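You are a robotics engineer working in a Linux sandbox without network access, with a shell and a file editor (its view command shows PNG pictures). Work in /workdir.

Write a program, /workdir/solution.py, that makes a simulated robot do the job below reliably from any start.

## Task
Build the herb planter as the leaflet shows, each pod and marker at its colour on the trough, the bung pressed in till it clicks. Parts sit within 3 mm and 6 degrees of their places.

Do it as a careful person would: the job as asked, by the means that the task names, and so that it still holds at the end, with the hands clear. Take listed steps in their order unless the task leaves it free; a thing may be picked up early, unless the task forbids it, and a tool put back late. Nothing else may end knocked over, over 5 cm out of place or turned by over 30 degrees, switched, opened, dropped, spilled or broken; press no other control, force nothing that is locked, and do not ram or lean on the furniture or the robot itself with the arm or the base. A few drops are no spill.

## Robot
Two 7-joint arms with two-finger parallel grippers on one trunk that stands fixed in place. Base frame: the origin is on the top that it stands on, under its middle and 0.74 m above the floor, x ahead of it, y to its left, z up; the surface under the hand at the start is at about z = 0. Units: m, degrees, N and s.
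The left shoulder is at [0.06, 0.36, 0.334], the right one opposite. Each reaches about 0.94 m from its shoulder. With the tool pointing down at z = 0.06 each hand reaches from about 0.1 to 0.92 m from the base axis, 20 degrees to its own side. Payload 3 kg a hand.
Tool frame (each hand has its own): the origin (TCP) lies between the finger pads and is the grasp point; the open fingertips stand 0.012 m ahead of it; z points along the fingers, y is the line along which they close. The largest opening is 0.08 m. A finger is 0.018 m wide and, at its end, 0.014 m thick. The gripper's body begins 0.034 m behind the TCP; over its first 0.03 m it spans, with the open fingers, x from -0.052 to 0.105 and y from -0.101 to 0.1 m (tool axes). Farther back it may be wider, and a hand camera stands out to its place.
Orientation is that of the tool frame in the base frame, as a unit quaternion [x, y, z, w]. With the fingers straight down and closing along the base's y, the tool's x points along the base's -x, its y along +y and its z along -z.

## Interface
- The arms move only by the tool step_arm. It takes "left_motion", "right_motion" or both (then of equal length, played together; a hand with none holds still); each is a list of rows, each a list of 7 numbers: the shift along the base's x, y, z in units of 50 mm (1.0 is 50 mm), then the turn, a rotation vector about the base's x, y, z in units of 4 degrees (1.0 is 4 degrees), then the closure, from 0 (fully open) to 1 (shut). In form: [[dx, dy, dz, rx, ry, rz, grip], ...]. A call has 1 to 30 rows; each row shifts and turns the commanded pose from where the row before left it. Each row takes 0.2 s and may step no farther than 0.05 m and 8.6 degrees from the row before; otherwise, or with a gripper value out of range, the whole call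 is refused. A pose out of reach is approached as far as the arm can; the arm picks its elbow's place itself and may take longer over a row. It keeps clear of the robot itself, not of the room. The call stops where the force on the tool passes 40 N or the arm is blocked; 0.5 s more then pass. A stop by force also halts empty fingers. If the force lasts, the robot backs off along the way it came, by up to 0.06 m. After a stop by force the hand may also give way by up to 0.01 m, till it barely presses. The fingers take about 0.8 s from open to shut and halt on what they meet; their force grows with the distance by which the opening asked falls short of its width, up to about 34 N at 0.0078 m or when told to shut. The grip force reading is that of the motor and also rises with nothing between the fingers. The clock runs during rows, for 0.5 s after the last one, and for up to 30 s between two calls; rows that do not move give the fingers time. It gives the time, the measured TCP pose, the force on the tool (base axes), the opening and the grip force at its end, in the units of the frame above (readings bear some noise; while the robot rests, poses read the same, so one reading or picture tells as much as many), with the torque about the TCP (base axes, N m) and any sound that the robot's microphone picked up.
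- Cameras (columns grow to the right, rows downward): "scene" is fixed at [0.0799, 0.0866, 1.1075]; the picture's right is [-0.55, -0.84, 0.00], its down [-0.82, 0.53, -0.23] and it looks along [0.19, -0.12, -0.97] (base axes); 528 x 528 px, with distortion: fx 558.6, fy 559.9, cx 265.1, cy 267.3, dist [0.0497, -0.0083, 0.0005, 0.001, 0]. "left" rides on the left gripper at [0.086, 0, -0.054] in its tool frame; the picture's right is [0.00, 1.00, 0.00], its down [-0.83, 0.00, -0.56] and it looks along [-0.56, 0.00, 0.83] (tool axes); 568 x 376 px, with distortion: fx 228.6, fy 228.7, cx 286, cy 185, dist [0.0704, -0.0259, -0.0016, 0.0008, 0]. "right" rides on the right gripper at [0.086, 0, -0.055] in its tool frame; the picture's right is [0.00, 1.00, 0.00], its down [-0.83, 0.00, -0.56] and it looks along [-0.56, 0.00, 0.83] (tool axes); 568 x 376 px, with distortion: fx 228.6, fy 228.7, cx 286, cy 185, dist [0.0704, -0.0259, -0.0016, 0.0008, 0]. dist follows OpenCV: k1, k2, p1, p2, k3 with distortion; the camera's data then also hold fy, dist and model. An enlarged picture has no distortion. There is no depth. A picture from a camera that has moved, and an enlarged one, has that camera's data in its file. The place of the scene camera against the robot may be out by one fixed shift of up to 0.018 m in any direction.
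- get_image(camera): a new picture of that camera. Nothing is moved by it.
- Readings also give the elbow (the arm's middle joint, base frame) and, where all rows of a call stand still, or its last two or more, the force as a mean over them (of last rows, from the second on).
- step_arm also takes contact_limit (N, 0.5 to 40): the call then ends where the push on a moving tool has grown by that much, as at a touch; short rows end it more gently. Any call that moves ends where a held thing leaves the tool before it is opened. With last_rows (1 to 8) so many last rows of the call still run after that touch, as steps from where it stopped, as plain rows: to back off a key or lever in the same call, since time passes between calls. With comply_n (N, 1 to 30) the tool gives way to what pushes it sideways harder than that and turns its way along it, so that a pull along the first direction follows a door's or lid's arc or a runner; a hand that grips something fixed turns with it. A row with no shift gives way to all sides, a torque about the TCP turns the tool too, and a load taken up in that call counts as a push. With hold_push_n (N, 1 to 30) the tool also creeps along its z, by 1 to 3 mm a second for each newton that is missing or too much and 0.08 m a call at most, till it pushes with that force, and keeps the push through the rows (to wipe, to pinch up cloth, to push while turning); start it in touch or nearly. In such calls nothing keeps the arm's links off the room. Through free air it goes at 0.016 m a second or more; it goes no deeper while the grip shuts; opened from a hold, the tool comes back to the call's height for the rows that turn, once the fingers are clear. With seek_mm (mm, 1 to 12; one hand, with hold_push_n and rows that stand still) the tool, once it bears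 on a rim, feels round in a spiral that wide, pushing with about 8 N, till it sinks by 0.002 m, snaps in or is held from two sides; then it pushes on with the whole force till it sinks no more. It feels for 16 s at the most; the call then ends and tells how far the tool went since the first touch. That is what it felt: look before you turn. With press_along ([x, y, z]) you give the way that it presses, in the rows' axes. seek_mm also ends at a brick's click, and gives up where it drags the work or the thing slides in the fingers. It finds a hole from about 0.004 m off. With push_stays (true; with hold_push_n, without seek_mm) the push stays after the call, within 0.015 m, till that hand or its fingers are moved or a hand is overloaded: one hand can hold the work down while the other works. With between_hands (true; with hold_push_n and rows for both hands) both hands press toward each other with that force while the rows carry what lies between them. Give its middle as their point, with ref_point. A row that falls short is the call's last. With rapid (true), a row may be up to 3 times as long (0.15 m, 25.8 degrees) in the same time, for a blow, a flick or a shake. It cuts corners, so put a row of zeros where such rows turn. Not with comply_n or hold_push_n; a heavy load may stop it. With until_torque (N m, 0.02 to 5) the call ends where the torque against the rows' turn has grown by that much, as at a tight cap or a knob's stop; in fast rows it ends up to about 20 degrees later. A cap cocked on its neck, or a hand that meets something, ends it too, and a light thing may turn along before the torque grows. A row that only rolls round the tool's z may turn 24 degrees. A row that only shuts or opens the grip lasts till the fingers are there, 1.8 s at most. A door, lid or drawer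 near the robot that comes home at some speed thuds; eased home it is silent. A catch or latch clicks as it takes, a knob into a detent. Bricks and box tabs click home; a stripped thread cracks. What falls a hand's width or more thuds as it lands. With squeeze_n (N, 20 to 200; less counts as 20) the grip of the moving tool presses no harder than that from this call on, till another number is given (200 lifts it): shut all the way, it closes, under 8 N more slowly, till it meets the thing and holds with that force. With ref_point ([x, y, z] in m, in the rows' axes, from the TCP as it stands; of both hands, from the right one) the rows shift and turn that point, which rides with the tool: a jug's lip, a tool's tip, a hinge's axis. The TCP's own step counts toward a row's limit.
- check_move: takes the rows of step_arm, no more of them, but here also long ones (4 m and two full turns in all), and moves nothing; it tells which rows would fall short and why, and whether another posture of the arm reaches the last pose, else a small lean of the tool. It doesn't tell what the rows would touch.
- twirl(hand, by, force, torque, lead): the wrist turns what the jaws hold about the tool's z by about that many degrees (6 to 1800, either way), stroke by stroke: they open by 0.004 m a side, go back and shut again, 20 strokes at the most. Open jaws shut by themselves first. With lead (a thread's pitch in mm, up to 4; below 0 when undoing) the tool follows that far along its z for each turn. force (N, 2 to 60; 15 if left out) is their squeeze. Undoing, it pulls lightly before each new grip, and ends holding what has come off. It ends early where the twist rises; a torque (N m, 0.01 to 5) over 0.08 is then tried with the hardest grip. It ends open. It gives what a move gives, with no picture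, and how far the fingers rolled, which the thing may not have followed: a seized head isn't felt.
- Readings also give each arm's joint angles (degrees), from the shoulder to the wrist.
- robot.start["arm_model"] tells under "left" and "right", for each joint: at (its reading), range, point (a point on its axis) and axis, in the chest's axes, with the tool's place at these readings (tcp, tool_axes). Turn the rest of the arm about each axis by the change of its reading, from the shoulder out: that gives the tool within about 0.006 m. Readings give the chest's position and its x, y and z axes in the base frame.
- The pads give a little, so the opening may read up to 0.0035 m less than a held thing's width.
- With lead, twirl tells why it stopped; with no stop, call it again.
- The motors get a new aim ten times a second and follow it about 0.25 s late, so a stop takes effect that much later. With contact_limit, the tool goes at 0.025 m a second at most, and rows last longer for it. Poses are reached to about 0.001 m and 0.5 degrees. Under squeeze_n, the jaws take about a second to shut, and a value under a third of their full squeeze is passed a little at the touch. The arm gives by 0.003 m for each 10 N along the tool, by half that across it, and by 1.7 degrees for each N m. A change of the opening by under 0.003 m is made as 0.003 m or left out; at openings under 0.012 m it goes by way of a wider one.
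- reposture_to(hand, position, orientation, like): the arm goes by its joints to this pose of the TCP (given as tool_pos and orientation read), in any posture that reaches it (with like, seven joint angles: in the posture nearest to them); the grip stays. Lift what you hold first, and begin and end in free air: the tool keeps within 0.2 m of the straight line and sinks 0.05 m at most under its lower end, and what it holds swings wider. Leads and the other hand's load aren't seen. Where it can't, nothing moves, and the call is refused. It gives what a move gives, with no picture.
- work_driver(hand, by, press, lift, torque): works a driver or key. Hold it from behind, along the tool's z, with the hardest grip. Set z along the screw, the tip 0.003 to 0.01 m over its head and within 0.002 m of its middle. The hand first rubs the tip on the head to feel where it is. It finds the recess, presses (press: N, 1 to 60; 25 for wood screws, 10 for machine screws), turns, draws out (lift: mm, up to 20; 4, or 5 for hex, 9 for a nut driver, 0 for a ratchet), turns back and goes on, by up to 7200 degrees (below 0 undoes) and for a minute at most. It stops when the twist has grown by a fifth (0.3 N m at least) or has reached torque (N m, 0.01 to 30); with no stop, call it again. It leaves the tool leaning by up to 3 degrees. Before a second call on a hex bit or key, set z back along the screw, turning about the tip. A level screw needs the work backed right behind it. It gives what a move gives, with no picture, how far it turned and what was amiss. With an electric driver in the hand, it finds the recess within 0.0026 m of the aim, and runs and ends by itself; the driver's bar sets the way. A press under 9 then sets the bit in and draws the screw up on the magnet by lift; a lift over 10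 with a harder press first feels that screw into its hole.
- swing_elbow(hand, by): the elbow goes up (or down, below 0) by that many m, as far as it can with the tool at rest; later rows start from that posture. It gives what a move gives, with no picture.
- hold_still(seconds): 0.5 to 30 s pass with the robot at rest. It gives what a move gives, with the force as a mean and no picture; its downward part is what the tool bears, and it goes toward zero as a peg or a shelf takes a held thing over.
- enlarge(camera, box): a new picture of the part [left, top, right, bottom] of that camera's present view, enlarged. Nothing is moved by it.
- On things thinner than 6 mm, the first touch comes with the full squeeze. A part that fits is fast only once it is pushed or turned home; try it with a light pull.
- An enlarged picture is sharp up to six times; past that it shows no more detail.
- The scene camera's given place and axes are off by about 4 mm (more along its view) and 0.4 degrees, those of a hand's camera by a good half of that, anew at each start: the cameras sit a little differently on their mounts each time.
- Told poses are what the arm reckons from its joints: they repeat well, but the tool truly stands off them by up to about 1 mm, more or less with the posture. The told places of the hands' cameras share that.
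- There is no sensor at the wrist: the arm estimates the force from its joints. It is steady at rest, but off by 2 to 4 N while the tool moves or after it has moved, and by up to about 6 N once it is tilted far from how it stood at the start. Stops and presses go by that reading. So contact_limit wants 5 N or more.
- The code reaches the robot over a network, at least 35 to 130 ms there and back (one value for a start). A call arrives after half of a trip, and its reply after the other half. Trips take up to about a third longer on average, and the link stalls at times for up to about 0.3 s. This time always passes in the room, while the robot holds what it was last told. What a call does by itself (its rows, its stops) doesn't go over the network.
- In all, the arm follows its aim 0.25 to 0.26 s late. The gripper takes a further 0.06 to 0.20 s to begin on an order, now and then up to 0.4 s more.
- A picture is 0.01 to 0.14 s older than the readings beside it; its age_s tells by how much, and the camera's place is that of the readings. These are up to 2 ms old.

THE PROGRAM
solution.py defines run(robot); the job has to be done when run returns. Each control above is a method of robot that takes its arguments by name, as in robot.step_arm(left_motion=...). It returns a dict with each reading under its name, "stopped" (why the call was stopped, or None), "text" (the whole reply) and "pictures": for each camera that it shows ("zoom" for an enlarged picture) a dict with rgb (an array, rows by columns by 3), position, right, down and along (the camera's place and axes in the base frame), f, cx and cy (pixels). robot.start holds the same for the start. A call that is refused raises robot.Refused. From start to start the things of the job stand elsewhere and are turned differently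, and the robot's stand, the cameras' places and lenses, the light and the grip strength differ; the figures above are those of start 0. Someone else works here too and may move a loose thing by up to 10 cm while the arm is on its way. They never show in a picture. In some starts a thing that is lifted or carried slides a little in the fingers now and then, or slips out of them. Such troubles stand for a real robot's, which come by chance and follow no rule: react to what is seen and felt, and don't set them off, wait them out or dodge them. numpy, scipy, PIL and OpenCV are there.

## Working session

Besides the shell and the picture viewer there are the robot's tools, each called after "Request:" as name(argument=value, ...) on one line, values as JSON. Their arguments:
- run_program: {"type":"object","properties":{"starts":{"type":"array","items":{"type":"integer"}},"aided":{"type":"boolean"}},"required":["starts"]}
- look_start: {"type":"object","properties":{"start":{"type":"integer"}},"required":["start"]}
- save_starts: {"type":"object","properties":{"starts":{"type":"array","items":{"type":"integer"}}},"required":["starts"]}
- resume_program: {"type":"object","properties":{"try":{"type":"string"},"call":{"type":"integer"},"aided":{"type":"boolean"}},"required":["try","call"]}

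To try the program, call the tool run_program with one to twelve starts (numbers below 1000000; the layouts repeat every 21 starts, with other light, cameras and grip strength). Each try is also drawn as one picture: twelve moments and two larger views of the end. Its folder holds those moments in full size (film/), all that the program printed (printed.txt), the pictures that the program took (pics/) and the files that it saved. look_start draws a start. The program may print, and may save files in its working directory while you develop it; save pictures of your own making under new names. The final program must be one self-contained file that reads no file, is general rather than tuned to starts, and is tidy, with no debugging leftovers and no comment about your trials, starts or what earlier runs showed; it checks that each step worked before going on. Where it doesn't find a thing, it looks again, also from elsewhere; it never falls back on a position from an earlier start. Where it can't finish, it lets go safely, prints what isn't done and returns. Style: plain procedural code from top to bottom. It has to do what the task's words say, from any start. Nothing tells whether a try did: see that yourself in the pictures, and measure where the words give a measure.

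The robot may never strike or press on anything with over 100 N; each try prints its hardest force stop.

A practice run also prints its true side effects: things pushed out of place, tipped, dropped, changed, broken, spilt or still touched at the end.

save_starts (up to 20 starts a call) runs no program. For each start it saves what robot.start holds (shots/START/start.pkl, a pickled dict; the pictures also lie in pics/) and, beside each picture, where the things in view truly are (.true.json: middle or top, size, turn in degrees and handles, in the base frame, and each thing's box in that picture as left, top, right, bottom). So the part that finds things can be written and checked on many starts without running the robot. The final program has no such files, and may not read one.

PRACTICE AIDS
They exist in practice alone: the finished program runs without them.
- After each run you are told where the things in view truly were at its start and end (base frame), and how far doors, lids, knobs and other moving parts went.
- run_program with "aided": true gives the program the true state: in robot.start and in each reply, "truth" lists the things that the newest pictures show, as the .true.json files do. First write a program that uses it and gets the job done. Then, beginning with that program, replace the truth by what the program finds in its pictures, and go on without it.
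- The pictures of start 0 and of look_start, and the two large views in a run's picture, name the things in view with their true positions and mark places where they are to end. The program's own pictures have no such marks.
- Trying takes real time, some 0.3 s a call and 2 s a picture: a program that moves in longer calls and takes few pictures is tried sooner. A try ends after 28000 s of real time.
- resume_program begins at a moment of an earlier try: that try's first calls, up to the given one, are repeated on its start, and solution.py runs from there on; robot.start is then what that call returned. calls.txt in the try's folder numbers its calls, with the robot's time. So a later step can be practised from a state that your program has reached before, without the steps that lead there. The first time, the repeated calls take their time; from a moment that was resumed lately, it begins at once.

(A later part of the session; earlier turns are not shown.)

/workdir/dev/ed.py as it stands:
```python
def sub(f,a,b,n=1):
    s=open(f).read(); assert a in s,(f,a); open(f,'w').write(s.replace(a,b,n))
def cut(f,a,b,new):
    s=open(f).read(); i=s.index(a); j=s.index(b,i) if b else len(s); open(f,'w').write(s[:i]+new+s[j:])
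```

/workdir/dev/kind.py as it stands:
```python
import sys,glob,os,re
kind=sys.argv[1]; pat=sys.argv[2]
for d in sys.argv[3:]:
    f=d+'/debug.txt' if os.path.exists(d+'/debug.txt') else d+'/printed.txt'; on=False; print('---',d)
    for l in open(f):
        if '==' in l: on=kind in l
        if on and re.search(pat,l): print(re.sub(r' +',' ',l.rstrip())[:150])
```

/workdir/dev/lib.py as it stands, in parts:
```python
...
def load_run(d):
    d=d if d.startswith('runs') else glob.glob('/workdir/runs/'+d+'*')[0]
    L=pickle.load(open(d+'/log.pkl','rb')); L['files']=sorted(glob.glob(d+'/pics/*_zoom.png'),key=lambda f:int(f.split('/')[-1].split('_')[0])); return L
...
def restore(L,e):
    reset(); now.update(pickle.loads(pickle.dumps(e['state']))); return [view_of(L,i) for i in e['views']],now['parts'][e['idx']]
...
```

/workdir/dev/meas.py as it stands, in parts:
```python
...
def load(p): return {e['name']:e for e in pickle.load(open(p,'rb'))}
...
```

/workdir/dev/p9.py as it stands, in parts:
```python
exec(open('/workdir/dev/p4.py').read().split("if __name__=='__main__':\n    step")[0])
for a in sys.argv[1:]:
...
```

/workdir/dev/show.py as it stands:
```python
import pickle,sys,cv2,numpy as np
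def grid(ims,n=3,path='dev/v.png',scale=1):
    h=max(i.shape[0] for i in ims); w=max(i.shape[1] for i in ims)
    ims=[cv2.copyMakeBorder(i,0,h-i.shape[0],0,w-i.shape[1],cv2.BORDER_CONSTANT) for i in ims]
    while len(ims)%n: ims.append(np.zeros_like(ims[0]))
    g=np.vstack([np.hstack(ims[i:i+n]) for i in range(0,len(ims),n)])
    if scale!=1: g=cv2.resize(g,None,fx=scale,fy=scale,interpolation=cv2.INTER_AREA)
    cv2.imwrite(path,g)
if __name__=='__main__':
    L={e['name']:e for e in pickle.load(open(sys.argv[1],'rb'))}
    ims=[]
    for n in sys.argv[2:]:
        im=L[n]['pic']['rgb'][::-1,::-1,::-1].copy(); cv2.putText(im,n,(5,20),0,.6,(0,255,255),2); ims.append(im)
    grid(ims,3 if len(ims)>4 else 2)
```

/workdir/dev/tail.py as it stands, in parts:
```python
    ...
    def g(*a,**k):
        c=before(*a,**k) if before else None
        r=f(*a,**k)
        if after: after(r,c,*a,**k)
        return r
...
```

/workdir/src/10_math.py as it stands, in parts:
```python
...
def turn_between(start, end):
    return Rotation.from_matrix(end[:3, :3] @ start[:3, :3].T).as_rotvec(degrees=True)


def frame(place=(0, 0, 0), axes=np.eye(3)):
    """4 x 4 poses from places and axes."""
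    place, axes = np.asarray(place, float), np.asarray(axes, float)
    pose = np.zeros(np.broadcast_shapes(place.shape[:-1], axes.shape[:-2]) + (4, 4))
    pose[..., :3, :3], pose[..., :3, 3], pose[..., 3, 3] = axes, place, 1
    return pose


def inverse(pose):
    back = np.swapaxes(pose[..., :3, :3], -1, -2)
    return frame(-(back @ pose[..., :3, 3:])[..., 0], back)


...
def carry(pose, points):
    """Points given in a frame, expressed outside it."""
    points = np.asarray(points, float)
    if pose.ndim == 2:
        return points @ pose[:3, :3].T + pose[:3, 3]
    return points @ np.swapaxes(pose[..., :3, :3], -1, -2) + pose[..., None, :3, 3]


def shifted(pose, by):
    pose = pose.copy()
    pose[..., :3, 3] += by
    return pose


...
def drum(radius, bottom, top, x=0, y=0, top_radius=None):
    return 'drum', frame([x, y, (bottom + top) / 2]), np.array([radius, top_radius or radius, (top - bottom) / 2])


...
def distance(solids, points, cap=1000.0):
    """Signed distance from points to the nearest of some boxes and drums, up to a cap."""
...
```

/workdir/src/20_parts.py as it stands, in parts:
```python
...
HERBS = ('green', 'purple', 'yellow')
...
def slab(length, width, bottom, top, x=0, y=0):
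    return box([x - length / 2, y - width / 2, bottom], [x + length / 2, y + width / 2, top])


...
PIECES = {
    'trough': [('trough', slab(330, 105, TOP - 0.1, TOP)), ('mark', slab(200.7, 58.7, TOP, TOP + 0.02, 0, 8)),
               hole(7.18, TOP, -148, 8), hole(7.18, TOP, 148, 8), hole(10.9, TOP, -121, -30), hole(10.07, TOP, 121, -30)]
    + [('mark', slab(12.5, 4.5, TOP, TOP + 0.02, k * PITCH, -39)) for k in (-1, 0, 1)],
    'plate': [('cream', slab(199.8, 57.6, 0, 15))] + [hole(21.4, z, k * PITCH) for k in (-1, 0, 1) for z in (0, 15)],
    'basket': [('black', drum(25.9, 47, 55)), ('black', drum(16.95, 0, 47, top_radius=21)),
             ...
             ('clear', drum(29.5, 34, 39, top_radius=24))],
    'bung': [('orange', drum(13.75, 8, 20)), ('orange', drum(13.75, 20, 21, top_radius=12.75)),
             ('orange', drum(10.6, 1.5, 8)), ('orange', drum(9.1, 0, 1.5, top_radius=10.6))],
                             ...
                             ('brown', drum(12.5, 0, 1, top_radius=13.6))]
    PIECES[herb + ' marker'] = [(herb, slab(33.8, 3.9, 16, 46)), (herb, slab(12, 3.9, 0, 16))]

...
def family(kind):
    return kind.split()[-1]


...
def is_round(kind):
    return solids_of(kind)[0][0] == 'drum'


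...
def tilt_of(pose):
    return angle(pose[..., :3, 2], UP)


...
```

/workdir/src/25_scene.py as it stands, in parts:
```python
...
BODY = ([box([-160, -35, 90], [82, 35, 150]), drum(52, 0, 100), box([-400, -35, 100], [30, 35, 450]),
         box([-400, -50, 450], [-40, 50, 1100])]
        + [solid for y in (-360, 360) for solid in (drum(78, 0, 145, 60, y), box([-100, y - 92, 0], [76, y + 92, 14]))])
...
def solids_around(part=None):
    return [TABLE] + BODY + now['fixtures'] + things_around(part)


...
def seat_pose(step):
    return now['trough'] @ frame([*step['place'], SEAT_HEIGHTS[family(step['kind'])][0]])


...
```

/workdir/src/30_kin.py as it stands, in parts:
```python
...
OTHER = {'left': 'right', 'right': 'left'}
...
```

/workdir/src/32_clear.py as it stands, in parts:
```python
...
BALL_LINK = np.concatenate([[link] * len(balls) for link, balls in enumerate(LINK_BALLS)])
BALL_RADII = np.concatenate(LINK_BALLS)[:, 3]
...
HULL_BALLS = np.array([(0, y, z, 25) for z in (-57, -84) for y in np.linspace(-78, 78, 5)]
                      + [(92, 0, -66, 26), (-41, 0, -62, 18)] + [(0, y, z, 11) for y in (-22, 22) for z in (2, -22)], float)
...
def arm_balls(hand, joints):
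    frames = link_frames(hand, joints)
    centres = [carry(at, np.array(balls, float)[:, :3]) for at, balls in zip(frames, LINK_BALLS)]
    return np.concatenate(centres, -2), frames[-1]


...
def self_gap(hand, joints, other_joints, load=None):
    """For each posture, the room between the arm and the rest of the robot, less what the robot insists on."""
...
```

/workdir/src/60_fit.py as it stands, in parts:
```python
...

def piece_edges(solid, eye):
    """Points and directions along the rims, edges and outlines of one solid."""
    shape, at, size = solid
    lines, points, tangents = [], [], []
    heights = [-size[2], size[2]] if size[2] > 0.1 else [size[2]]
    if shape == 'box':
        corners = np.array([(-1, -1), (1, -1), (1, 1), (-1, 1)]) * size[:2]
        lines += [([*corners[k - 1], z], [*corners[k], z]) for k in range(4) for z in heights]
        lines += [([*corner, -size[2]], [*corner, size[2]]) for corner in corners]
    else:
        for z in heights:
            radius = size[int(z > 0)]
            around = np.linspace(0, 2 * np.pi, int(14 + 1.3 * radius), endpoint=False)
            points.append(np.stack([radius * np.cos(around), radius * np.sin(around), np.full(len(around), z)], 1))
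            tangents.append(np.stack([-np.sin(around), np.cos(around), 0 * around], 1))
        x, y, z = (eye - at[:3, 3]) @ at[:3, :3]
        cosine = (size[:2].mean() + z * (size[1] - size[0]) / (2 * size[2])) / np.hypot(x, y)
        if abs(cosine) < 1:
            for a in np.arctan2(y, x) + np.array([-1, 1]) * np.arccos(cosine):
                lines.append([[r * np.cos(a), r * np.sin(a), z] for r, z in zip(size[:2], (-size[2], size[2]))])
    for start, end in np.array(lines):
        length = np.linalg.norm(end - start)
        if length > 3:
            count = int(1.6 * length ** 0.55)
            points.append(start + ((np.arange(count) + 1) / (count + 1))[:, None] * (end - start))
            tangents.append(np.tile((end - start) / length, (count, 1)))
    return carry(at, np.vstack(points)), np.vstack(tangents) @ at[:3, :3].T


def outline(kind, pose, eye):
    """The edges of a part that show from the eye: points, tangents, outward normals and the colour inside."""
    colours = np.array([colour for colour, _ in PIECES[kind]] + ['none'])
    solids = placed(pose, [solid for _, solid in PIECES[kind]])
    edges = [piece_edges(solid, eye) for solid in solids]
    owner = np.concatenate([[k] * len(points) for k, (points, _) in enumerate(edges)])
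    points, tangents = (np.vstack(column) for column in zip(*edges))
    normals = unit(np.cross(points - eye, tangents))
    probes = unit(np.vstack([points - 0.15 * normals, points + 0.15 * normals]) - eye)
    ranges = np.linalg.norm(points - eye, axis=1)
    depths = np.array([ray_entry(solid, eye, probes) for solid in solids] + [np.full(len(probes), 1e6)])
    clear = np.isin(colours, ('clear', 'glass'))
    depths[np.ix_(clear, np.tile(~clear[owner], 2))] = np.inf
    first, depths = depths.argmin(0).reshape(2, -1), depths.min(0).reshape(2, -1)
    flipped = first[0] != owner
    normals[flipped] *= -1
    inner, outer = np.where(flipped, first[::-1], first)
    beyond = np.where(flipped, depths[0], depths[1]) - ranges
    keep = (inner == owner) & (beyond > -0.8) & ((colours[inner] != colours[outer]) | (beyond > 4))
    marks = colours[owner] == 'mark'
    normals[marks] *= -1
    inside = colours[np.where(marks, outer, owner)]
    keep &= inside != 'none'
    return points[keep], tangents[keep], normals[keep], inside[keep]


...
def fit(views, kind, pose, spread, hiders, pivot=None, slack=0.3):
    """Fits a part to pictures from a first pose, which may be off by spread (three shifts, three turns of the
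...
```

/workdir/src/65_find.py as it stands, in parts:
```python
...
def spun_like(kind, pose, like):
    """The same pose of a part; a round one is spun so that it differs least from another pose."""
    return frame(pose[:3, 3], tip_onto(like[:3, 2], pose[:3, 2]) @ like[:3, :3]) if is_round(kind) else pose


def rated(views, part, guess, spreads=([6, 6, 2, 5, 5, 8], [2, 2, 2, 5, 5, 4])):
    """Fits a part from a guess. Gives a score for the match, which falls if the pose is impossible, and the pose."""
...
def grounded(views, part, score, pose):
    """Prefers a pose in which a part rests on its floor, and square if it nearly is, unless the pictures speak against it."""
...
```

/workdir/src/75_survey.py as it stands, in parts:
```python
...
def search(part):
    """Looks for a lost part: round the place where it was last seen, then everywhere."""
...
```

View /workdir/dev/v.png

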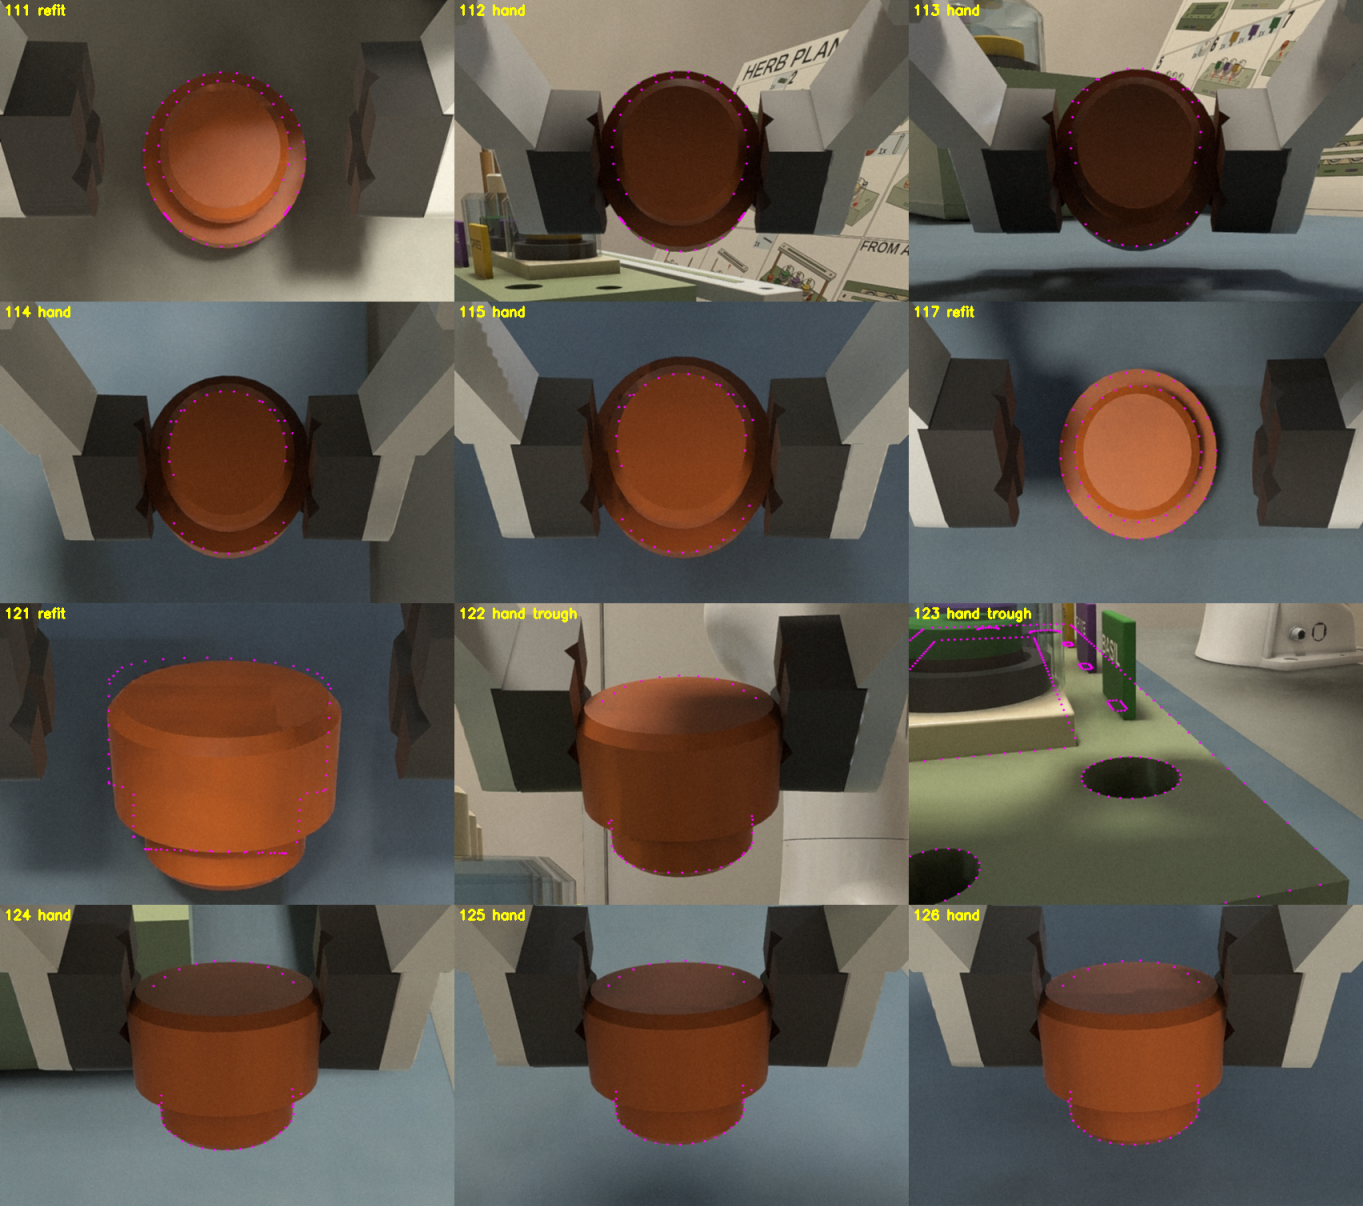

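```bash
cd /workdir && export OMP_NUM_THREADS=1 OPENBLAS_NUM_THREADS=1 && cat > /tmp/e.py <<'E'
exec(open('/workdir/dev/ed.py').read())
sub('/workdir/src/60_fit.py',"((colours[inner] != colours[outer]) | (beyond > 4))","((colours[inner] != colours[outer]) | (beyond > 4) | (family(kind) in CREASED))")
sub('/workdir/src/60_fit.py',"def piece_edges(","# Kinds of parts whose edges show also where the same colour lies on both sides.\nCREASED = ('bung', 'marker')\n\n\ndef piece_edges(")
E
python3 /tmp/e.py; cat > dev/g4.py <<'E'
exec(open('/workdir/dev/lib.py').read())
kind=sys.argv[1]
for d in sys.argv[2:]:
    L=load_run(d); last=None; n=0
    for e in L['fits']:
        if kind not in e['kind']: continue
        if e['tag']=='refit':
            last=None; V,p=restore(L,e)
            if len(V)==2:
                r=grounded(V,p,*rated(V,p,p['pose'],[[1.5, 1.5, 1.5, 3, 3, 2]])); print(d[-7:],e['views'][-1]+1,e['kind'][:6],'refit %.2f -> %.2f'%(e['result'][0],r[0]),(r[1]-e['result'][1])[:3,3].round(1),'%.0f'%tilt_of(r[1]),end=' | '); G=r[1]@inverse(e['result'][1])
        if e['tag']!='hand' or last is not None: continue
        V,p=restore(L,e); tool=V[-1]['tool']; k=p['kind']; last=e['prior']
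        fits=[]
        for spreads in ([[0.8, 0.6, 0.8, 0.6, 0.5, 0.6]], [[5, 1, 7, 2, 12, 3], [1.5, 0.6, 1.5, 1, 3, 1]]):
            pose=tool@last
            for s in spreads: pose,score,n=fit(V,k,pose,s,[],tool,0.15)
            fits.append((score,inverse(tool)@pose))
        b=np.array([[0,0,0.]]); D=[carry(f[1],b)-carry(last,b) for f in fits]
        print(e['hand'][0],'%.2f %.2f'%(fits[0][0],fits[1][0]),D[0].round(1).ravel(),D[1].round(1).ravel(),turn_between(last,fits[1][1]).round(1))
E
(python3 dev/g4.py marker runs/027_start{0,9} runs/029_start{3,4,6,8,12} > dev/o1.txt &  python3 dev/g4.py bung runs/027_start{0,9} runs/029_start{3,6,8,12} > dev/o2.txt; wait); cat dev/o1.txt dev/o2.txt | sed 's/  */ /g' | cut -c1-150
```

```text
_start0 94 green refit 0.71 -> 0.65 [-0. -0. 0.] 0 | r 0.50 0.50 [-1.4 -0.2 0.5] [-1.4 -0.3 0.5] [ 0.3 -0.9 0.4]
_start0 103 purple refit 0.70 -> 0.63 [ 0. 0. -0.] 0 | r 0.64 0.63 [-1.3 -0.3 0.1] [-0.7 -0.3 -0.8] [ 0.4 -2.2 0.6]
_start0 110 yellow refit 0.60 -> 0.60 [0.1 0. 0. ] 0 | r 0.80 0.80 [-0.2 -0.2 -0.6] [-0.1 -0.2 -0.7] [ 0.2 -0.9 -0.1]
_start9 110 green refit 0.71 -> 0.66 [-0.1 0. 0.2] 0 | l 0.54 0.56 [-0.9 0.3 -0.1] [-0.9 0.2 -0.4] [ 0.7 -1.2 0.7]
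_start9 119 purple refit 0.70 -> 0.62 [-0. 0. 0.1] 0 | l 0.64 0.65 [-1. 0.6 0.1] [-0.7 0.5 -0.5] [ 0.2 -1.7 0.2]
_start9 128 yellow refit 0.65 -> 0.63 [0.1 0. 0.1] 0 | l 0.82 0.82 [-0.2 0.6 -0.4] [ 0.1 0.6 -0.7] [-0.1 -0.8 -0.5]
_start3 88 green refit 0.69 -> 0.64 [-0. 0. 0.2] 0 | r 0.51 0.52 [-1.2 0.2 0.4] [-1.3 0.3 0.5] [-0.1 -0.9 -0.1]
_start3 97 purple refit 0.70 -> 0.62 [0.1 0. 0.1] 0 | r 0.62 0.63 [-1.1 0.2 0.1] [-0.7 0. -0.5] [ 0.6 -1.6 1.3]
_start3 104 yellow refit 0.68 -> 0.63 [0.1 0. 0. ] 0 | r 0.80 0.80 [-0.3 0.3 -0.3] [-0.2 0.3 -0.5] [-0. -1.1 -0. ]
_start4 94 green refit 0.74 -> 0.66 [ 0. 0. -0.] 0 | r 0.52 0.54 [-0.9 0.7 0.1] [-0.8 0.6 -0.2] [ 0.8 -1.3 0.4]
_start4 103 purple refit 0.72 -> 0.64 [-0.1 0. 0.1] 0 | r 0.66 0.68 [-0.9 0.8 0.3] [-0.5 0.8 -0.4] [ 0.1 -1.9 -0.3]
_start4 110 yellow refit 0.69 -> 0.66 [0.2 0. 0.2] 0 | _start4 112 yellow refit 0.68 -> 0.65 [ 0.1 -0. 0.1] 0 | _start4 114 yellow refit 0.72 -> 0.68 
_start6 113 purple refit 0.68 -> 0.61 [0.1 0. 0. ] 0 | l 0.58 0.60 [-0.9 0. -0.4] [ 0. 0.1 -1.8] [-0.4 -2.4 -0.3]
_start6 126 yellow refit 0.68 -> 0.63 [-0. 0. 0.] 0 | r 0.70 0.73 [-1.2 -0.1 -0.4] [-0.2 -0.2 -1.6] [ 0.5 -2. 0.8]
_start8 88 green refit 0.70 -> 0.64 [0.2 0. 0.1] 0 | r 0.53 0.54 [-1.2 -0.1 0.4] [-1.2 -0.2 0.2] [ 0.4 -1.4 0.5]
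_start8 99 purple refit 0.69 -> 0.62 [0. 0. 0.1] 0 | r 0.64 0.67 [-1.4 0. 0. ] [-1. 0.1 -0.5] [-0.4 -1.9 -0.4]
_start8 106 yellow refit 0.62 -> 0.59 [ 0.1 0. -0. ] 0 | r 0.56 0.56 [-1.8 -0. 0.9] [-2.1 0.2 1.4] [-0.6 1.1 -0.8]
start12 98 green refit 0.71 -> 0.65 [0.1 0. 0.1] 0 | r 0.51 0.53 [-1.7 1.1 0.4] [-1.6 1. 0.2] [ 0.7 -1.6 0.4]
start12 105 purple refit 0.70 -> 0.63 [-0.1 0. 0. ] 0 | l 0.64 0.64 [-1.4 0.5 -0.1] [-0.8 0.4 -0.9] [ 0.5 -2.2 0.9]
start12 112 yellow refit 0.71 -> 0.66 [-0. 0. 0.] 0 | l 0.80 0.81 [-0.1 0.5 -0.8] [-0. 0.5 -0.9] [ 0.1 -1. -0.1]
_start0 117 bung refit 0.60 -> 0.54 [-0. 0.1 -0. ] 0 | l 0.45 0.44 [-1.2 0.3 0.6] [-1.5 0.4 0.8] [-0.9 -1.4 -0. ]
_start9 135 bung refit 0.56 -> 0.52 [ 0. -0.1 0.1] 0 | r 0.43 0.44 [-1. 1.1 0.6] [-1.2 1.1 0.7] [ 0.2 -1.6 0. ]
_start3 111 bung refit 0.55 -> 0.50 [ 0. 0. -0.2] 180 | r 0.42 0.53 [-0.5 0.2 0.5] [0.1 0.1 0.8] [-0.1 -3.4 -0.5]
_start3 117 bung refit 0.44 -> 0.47 [ 0. -0. -0.4] 180 | r 0.47 0.48 [-0.4 0.2 0.4] [-0.6 0.3 0.4] [0.4 0.3 0.9]
_start3 121 bung refit 0.25 -> 0.23 [-0.1 -0.2 0.1] 90 | r 0.19 0.20 [1.3 0.1 1.1] [ 4.2 0.5 -0.2] [-0. 7.4 -1. ]
_start3 133 bung refit 0.52 -> 0.46 [ 0.1 -0. -0.1] 0 | r 0.48 0.49 [-1.3 0.2 0.6] [-1.6 0.1 0.6] [ 0. -1.7 -0. ]
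_start6 137 bung refit 0.47 -> 0.45 [0.1 0.1 0. ] 0 | l 0.39 0.43 [-1. -0. 0.6] [-1.5 -0. 0.9] [ 0.2 -1.8 -0.1]
_start6 142 bung refit 0.54 -> 0.50 [ 0. 0. -0.] 0 | l 0.37 0.39 [-0.8 0.1 0.5] [-1. 0.1 0.6] [-0.2 -1.8 -0. ]
_start8 117 bung refit 0.60 -> 0.53 [-0.1 0. 0.2] 90 | l 0.49 0.48 [-0.6 0.1 -0.3] [-0.6 0.1 -0.3] [-0. 0.9 -0. ]
_start8 121 bung refit 0.48 -> 0.39 [-0. 0. 0.1] 61 | r 0.47 0.50 [-1.9 -0.3 2.5] [-2.4 -0.4 2.9] [ 0.7 1.1 -0.9]
start12 119 bung refit 0.23 -> 0.26 [ 0.1 -0. 0.1] 0 | start12 123 bung refit 0.38 -> 0.27 [-0. -0. 0.] 180 | r 0.26 0.31 [0.2 0.4 0.1] [-1.4 0.9 7. ]
start12 128 bung refit 0.26 -> 0.22 [ 0.1 0.2 -0.5] 77 | start12 134 bung refit 0.56 -> 0.52 [ 0.3 0.6 -0.2] 62 | l 0.41 0.47 [ 1. 0.2 -0.7] [ 1.8 1.6
```

```bash
cd /workdir && export OMP_NUM_THREADS=1 OPENBLAS_NUM_THREADS=1 && cat > dev/g5.py <<'E'
exec(open('/workdir/dev/lib.py').read())
import os
# cases: upright picks with a near-vertical hand; redo refit + in-hand fit + confirm with the present model
if not os.path.exists('dev/cases.pkl'):
    C=[]
    for d in ['runs/027_start0','runs/027_start9']+sorted(glob.glob('runs/029_*')):
        L=load_run(d); F=L['fits']
        for i,e in enumerate(F):
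            if e['tag']=='refit' and len(e['views'])==2 and i+1<len(F) and F[i+1]['tag']=='hand' and tilt_of(e['result'][1])<1:
                c=[f for f in F[i+1:i+14] if f['tag']=='confirm' and f['idx']==e['idx']]
                C.append((d,i,F.index(c[0]) if 0 else ([k for k in range(i+1,min(len(F),i+14)) if F[k]['tag']=='confirm' and F[k]['idx']==e['idx']] or [None])[0]))
    pickle.dump(C,open('dev/cases.pkl','wb'))
C=pickle.load(open('dev/cases.pkl','rb')); LL={}
def test(fam):
    R=[]
    for d,i,c in C:
        if d not in LL: LL[d]=load_run(d)
        L=LL[d]; e,h=L['fits'][i:i+2]
        if family(e['kind'])!=fam: continue
        k=e['kind']; V,p=restore(L,e); s0,r=grounded(V,p,*rated(V,p,e['result'][1],[[1.5, 1.5, 1.5, 3, 3, 2]]))
        prior=h['prior']; dr=(prior@inverse(e['result'][1]))[:3,:3]@(r-e['result'][1])[:3,3]*[1,0,1]; prior=shifted(prior,dr)
        V,p=restore(L,h); tool=V[-1]['tool']
        pose,s1,n=fit(V,k,tool@prior,[0.8, 0.6, 0.8, 0.6, 0.5, 0.6],[],tool,0.15); d1=(inverse(tool)@pose-prior)[:3,3]
        d2=np.full(3,np.nan)
        if c:
            V,p=restore(L,L['fits'][c]); seat=spun_like(k,seat_pose(p['seat']),p['pose']) if is_round(k) else frame(seat_pose(p['seat'])[:3,3],p['pose'][:3,:3])
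            pose,s2,n=fit(V[:1],k,seat,[1.2,1.2,1.2,1.5,1.5,1],solids_around(p)); d2=V[0]['tool'][:3,:3].T@(pose-seat)[:3,3]
        R.append(np.concatenate([[s0,s1],d1,d2]))
    R=np.array(R); print('%-7s'%fam,len(R),'scores',np.nanmean(R[:,:2],0),'hand',np.nanmedian(R[:,2:5],0),'sd',np.nanstd(R[:,2:5],0),'seat',np.nanmedian(R[:,5:],0),'sd',np.nanstd(R[:,5:],0))
if __name__=='__main__' and sys.argv[1:]:
    for f in sys.argv[1:]: test(f)
E
python3 dev/g5.py plate > /dev/null; (python3 dev/g5.py plate basket pod dome bar > dev/o1.txt &  python3 dev/g5.py marker bung tube float post > dev/o2.txt; wait); cat dev/o1.txt dev/o2.txt | sed 's/  */ /g' | cut -c1-150
```

```text
plate 7 scores [0.78 0.67] hand [-0.99 0.18 0.1 ] sd [0.79 0.11 0.15] seat [-0.12 -0.24 0.46] sd [0.24 0.32 0.02]
basket 23 scores [0.51 0.54] hand [0.02 0.25 0.03] sd [0.3 0.35 0.26] seat [-0.75 0.06 -0.09] sd [0.3 0.33 0.15]
pod 22 scores [0.74 0.87] hand [-0.95 0. 0.33] sd [0.24 0.27 0.26] seat [ 0.88 -0. -0.87] sd [0.3 0.41 0.12]
dome 20 scores [0.54 0.54] hand [ 0.17 0.29 -0.05] sd [0.37 0.62 0.36] seat [-0.21 -0.12 -0.36] sd [1.11 0.39 0.93]
marker 21 scores [0.63 0.62] hand [-1.05 0.24 0.09] sd [0.43 0.36 0.45] seat [-0.64 0.17 0.37] sd [0.44 0.38 0.72]
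bung 5 scores [0.5 0.43] hand [-1.02 0.16 0.63] sd [0.19 0.38 0.06] seat [nan nan nan] sd [nan nan nan]
tube 7 scores [0.58 0.61] hand [-0.09 0. -0.06] sd [0.31 0.5 0.18] seat [ 0.12 -0.13 0.3 ] sd [0.13 0.27 0.25]
float 6 scores [0.41 0.35] hand [ 0.28 0.13 -0.36] sd [0.39 0.35 0.32] seat [-0.04 -0.08 0.01] sd [0.09 0.16 0.36]
post 12 scores [0.52 0.69] hand [0.18 0.06 0.02] sd [0.41 0.21 0.19] seat [-0.53 -0.01 0.37] sd [0.69 0.09 0.3 ]/workdir/dev/g5.py:29: RuntimeWarning: All-NaN slice encountered
  R=np.array(R); print('%-7s'%fam,len(R),'scores',np.nanmean(R[:,:2],0),'hand',np.nanmedian(R[:,2:5],0),'sd',np.nanstd(R[:,2:5],0),'seat',np.nanmedian(R[:,5:],0),'sd',np.nanstd(R[:,5:],0))
numpy/lib/_nanfunctions_impl.py:2015: RuntimeWarning: Degrees of freedom <= 0 for slice.
  var = nanvar(a, axis=axis, dtype=dtype, out=out, ddof=ddof,
Traceback (most recent call last):
  File "/workdir/dev/g5.py", line 31, in <module>
    for f in sys.argv[1:]: test(f)
                           ~~~~^^^
  File "/workdir/dev/g5.py", line 29, in test
    R=np.array(R); print('%-7s'%fam,len(R),'scores',np.nanmean(R[:,:2],0),'hand',np.nanmedian(R[:,2:5],0),'sd',np.nanstd(R[:,2:5],0),'seat',np.nanmedian(R[:,5:],0),'sd',np.nanstd(R[:,5:],0))
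                                                               ~^^^^^^
IndexError: too many indices for array: array is 1-dimensional, but 2 were indexed
```

```bash
cd /workdir && export OMP_NUM_THREADS=1 OPENBLAS_NUM_THREADS=1 && python3 dev/kind.py plate "sink|trough|confirm|in hand" runs/029_start* | awk '/^---/ {print; n=0} /sink/ {if (!n++) {print h; print t; print}; s=$0} /in hand/ {h=$0} /trough/ {t=$0} /confirm/ {print s; print t}' | cut -c1-130; cat > dev/g6.py <<'E'
sys_argv=__import__('sys').argv; A=sys_argv[1:]; del sys_argv[1:]
exec(open('/workdir/dev/g5.py').read())
import warnings; warnings.simplefilter('ignore')
if A[0]=='m':
  for w,t,b,m,top,sw in [(33.8,3.4,0.15,16.15,45.85,12),(33.6,3.4,0.15,16.3,45.85,11.8),(33.8,3.9,0.3,16.4,45.7,11.8),(33.6,3.2,0.2,16.4,45.8,11.8)]:
    for h in HERBS: PIECES[h+' marker']=[(h,slab(w,t,m,top)),(h,slab(sw,t,b,m))]
    print(w,t,b,m,top,sw,end=' '); test('marker')
else:
  for R,r,c,top in [(13.6,10.5,1.5,21),(13.75,10.4,1.5,21),(13.6,10.4,1.5,20.8),(13.5,10.4,1.3,20.8),(13.75,10.6,1.5,20.6)]:
    PIECES['bung']=[('orange', drum(R, 8, top-1)), ('orange', drum(R, top-1, top, top_radius=R-1)),('orange', drum(r, c, 8)), ('orange', drum(r-c, 0, c, top_radius=r))]
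    print(R,r,c,top,end=' '); test('bung')
E
(python3 dev/g6.py m > dev/o1.txt &  python3 dev/g6.py b > dev/o2.txt; wait); cat dev/o1.txt dev/o2.txt | sed 's/  */ /g' | cut -c1-170
```

```text
--- runs/029_start11
[ 101 22] in hand 0.67 bottom [ 0.34 -0.22 -0.35] top [ 0.29 -0.22 -0.35] turn [-0. 0.18 0.08]
[ 101 22] trough 0.67 [-0.18 0.03 0.03 0.02]
[ 104 22] sink left 5.3 F [ 0.1 0.3 -0.5] off [ 0.18 -0.3 ] at [ 0.32 8.18 71.36] open 23.0
[ 107 22] sink left -0.4 F [-0.8 -0.2 0.7] off [0.1 0. ] at [ 0.33 8.48 65.66] open 23.0
[ 111 23] trough 0.69 [-0.5 -0.04 -0.16 -0.01]
--- runs/029_start12
[ 98 22] in hand 0.67 bottom [ 0.05 0.05 -0.02] top [ 0.03 0.06 -0.02] turn [0.04 0.07 0.03]
[ 98 22] trough 0.75 [-0.26 -0.08 0.06 0.01]
[ 102 22] sink left 5.1 F [ 0.3 -0.9 0.5] off [ 0.28 -0.38] at [ 0.42 8.32 71.04] open 23.0
[ 111 22] sink left -0.7 F [ 0.4 -0.5 0.2] off [0. 0.] at [ 0.83 6.78 65.47] open 23.0
[ 115 23] trough 0.76 [-0.53 -0.45 0.1 -0.1 ]
--- runs/029_start3
[ 101 22] in hand 0.68 bottom [ 0.26 -0.14 -0.13] top [ 0.21 -0.14 -0.13] turn [0.01 0.19 0.09]
[ 101 22] trough 0.73 [0.13 0.23 0.4 0.01]
[ 105 22] sink left 5.5 F [-1.7 0.7 1.5] off [ 0.01 -0.55] at [ 0.55 7.93 71.52] open 23.0
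[ 118 22] sink left -0.6 F [-2.8 0.2 4.3] off [-0.2 0. ] at [-0.63 9.5 65.36] open 23.0
[ 122 23] trough 0.76 [-1.46 1.23 -0.06 -0.79]
--- runs/029_start4
[ 98 22] in hand 0.68 bottom [ 0.44 0.09 -0.2 ] top [ 0.37 0.06 -0.2 ] turn [-0.1 0.26 -0.14]
[ 98 22] trough 0.72 [-0.07 -0.21 0.1 -0.01]
[ 101 22] sink left 5.4 F [1.2 0.1 1. ] off [-0.24 -0.29] at [ 0.3 7.68 71.35] open 23.0
[ 105 22] sink left -0.4 F [1.6 0.5 6.7] off [0.1 0.1] at [ 0.48 8.23 65.35] open 23.0
[ 109 23] trough 0.71 [ 0.05 0.18 -0.09 -0.02]
--- runs/029_start6
[ 102 24] in hand 0.62 bottom [-0. 0.01 -0. ] top [-0. 0. -0.] turn [-0.02 0.01 -0.03]
[ 102 24] trough 0.62 [ 0.3 -0.02 0.17 -0.02]
[ 105 24] sink left 5.6 F [-0.7 3.1 1.4] off [ 0.78 -0.16] at [ 0.22 8.82 71.5 ] open 22.8
[ 114 24] sink left -0.7 F [-0.4 -0.7 -1.4] off [ 0.1 -0.1] at [-0.06 8.03 64.89] open 22.8
[ 117 25] trough 0.63 [-0.42 0.14 0.15 0.07]
--- runs/029_start8
[ 96 22] in hand 0.61 bottom [ 0.37 -0.02 -0.17] top [ 0.3 -0.03 -0.17] turn [-0.05 0.25 -0.1 ]
[ 96 22] trough 0.62 [-0.17 -0.43 -0.18 -0.03]
[ 100 22] sink left 4.9 F [0. 0.1 0.1] off [ 0. -0.51] at [ 0.63 8.01 70.64] open 23.1
[ 112 22] sink left -0.8 F [-0.6 0.6 -1. ] off [-0.1 -0.2] at [-1.97 6.09 65.47] open 23.1
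[ 116 23] trough 0.60 [-1.33 -2.14 0.19 0.68]
33.8 3.4 0.15 16.15 45.85 12 marker 21 scores [0.64 0.63] hand [-0.46 0.22 -0. ] sd [0.53 0.36 0.55] seat [ 0.03 0.18 -0.01] sd [0.55 0.39 0.71]
33.6 3.4 0.15 16.3 45.85 11.8 marker 21 scores [0.64 0.58] hand [-0.39 0.28 -0.01] sd [0.58 0.37 0.58] seat [ 0.4 0.18 -0.42] sd [0.55 0.39 0.71]
33.8 3.9 0.3 16.4 45.7 11.8 marker 21 scores [0.63 0.58] hand [-0.33 0.29 -0.1 ] sd [0.6 0.38 0.63] seat [-0.23 0.17 0.12] sd [0.57 0.38 0.71]
33.6 3.2 0.2 16.4 45.8 11.8 marker 21 scores [0.64 0.57] hand [-0.2 0.26 -0.08] sd [0.68 0.37 0.6 ] seat [ 0.75 0.17 -0.58] sd [0.61 0.39 0.7 ]
13.6 10.5 1.5 21 bung 5 scores [0.49 0.41] hand [-0.76 0.15 0.61] sd [0.36 0.37 0.06] seat [nan nan nan] sd [nan nan nan]
13.75 10.4 1.5 21 bung 5 scores [0.5 0.44] hand [-0.67 0.16 0.4 ] sd [0.23 0.39 0.06] seat [nan nan nan] sd [nan nan nan]
13.6 10.4 1.5 20.8 bung 5 scores [0.48 0.43] hand [-0.2 0.14 0.32] sd [0.4 0.38 0.06] seat [nan nan nan] sd [nan nan nan]
13.5 10.4 1.3 20.8 bung 5 scores [0.47 0.4 ] hand [-0.51 0.2 0.6 ] sd [0.5 0.36 0.08] seat [nan nan nan] sd [nan nan nan]
13.75 10.6 1.5 20.6 bung 5 scores [0.5 0.44] hand [-0.27 0.17 0.16] sd [0.23 0.37 0.07] seat [nan nan nan] sd [nan nan nan]
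```

```bash
cd /workdir && export OMP_NUM_THREADS=1 OPENBLAS_NUM_THREADS=1 && cat > /tmp/e.py <<'E'
exec(open('/workdir/dev/ed.py').read())
f='/workdir/src/20_parts.py'
sub(f,"[(herb, slab(33.8, 3.9, 16, 46)), (herb, slab(12, 3.9, 0, 16))]","[(herb, slab(33.8, 3.5, 16.25, 45.8)), (herb, slab(12, 3.5, 0.2, 16.25))]")
sub(f,"drum(13.75, 8, 20)), ('orange', drum(13.75, 20, 21, top_radius=12.75))","drum(13.75, 8, 19.6)), ('orange', drum(13.75, 19.6, 20.6, top_radius=12.75))")
E
python3 /tmp/e.py; cat > dev/g7.py <<'E'
exec(open('/workdir/dev/lib.py').read())
import re,json
for d in sorted(glob.glob('runs/02[7-9]_*')+glob.glob('runs/0[3-9]*')):
    try: L=load_run(d)
    except Exception: continue
    seen=[]
    for n,text,_ in L['events']:
        m=re.search(r'(left|right) hand out of reach.*',text)
        if not m: continue
        h=m.group(1); g=lambda h:np.array(json.loads(re.search(h+r'_joint angles: (.*)',text).group(1))); q,o=g(h),g(OTHER[h])
        if any(np.abs(q-s).max()<4 for s in seen): continue
        seen.append(q); c,t=arm_balls(h,q); hull=carry(t,HULL_BALLS[:,:3])
        print(d[5:],h,q,t[:3,3].round(),'self %.0f'%self_gap(h,q[None],o)[0],m.group(0)[-75:])
        G=np.array([distance([b],c,300)-BALL_RADII for b in BODY]); G[:,BALL_LINK<2]=300; i,j=np.unravel_index(G.argmin(),G.shape); print('   link',BALL_LINK[j],c[j].round(),'body',i,G.min().round())
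        G=np.array([distance([b],hull,300)-HULL_BALLS[:,3] for b in BODY]); i,j=np.unravel_index(G.argmin(),G.shape); print('   hull',HULL_BALLS[j],hull[j].round(),'body',i,G.min().round())
        oc,_=arm_balls(OTHER[h],o); G=np.linalg.norm(c[:,None]-oc,axis=-1)-BALL_RADII[:,None]-BALL_RADII; i,j=np.unravel_index(G.argmin(),G.shape); print('   arms',BALL_LINK[i],BALL_LINK[j],G.min().round(),'other',o)
E
python3 dev/g7.py; cat dev/p9.py; cat dev/pall.sh
```

```text
027_start9 right [ 78.8  50.9 -72.1 166.   45.8  74.  -66.9] [ 173. -433.   72.] self 16  15: the arm would meet the robot's body; short by 0.004 m and 0.0 degrees)
   link 5 [ 247. -360.  161.] body 4 94.0
   hull [ 0. 22.  2. 11.] [ 170. -411.   76.] body 4 32.0
   arms 1 0 314.0 other [ 29.9 -24.5 -80.1 110.    0.3 105.  -30.4]
029_start4 right [ 39.3  40.4  40.8 116.  -61.9  45.8 -57.7] [194. 208.  63.] self 15 w 4: the arm would meet the robot's body; short by 0.003 m and 0.0 degrees)
   link 5 [162. 274. 183.] body 6 41.0
   hull [  0. -78. -84.  25.] [172. 287. 144.] body 6 31.0
   arms 4 0 33.0 other [ 29.5 -24.2 -79.9 110.1   0.4 105.  -30.7]
exec(open('/workdir/dev/p4.py').read().split("if __name__=='__main__':\n    step")[0])
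for a in sys.argv[1:]:
    s,name=a.split(':'); step,part=upto(int(s),name)
    if name=='basket':
        for p,st in zip(sorted([p for p in now['parts'] if p['kind']=='basket'],key=lambda p:tilt_of(p['pose']))[:2],steps_for(HERBS)[1:]): p.update(pose=seat_pose(st),seat=st)
        step=steps_for(HERBS)[3]
    for k in range(5):
        t0=time.time(); plan=plan_step(step,parts_for(step))
        if not plan: print(a,'NONE'); break
        part=plan['part']; ch=stance(plan['hand'],part,ways_to_put(part,plan['hold'],plan['goal']),plan['joints'])
        print(s,part['kind'],'t%.0f'%tilt_of(part['pose']),desc(plan),'| put c%.0f lean%.0f yaw%.0f z%.1f'%(ch['cost'],angle(ch['tool'][:3,2],-UP),heading(ch['tool'][:3,0]),ch['pose'][2,3]),'' if plan['goal']['step'] else 'STAGE t%.0f %s'%(tilt_of(ch['pose']),carry(inverse(now['mat']),ch['pose'][:3,3]).round()),'%.1fs'%(time.time()-t0),flush=True)
        if plan['goal']['step']: break
        part['pose']=ch['pose']; part['pose']=levelled(part['kind'],settled(part))
cd /workdir; export OMP_NUM_THREADS=1 OPENBLAS_NUM_THREADS=1
(python3 dev/p1.py 0 1 3 4 5 6 > dev/pa.txt 2>&1 &  python3 dev/p1.py 8 9 11 12 14 17 > dev/pb.txt 2>&1; wait); cat dev/pa.txt dev/pb.txt | awk '{c=0; for(i=1;i<=NF;i++) if($i ~ /^c[0-9]+$/){c=substr($i,2)+0; break}} c>'$1' || /NONE|STAGE|Error/' | cut -c1-150
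```

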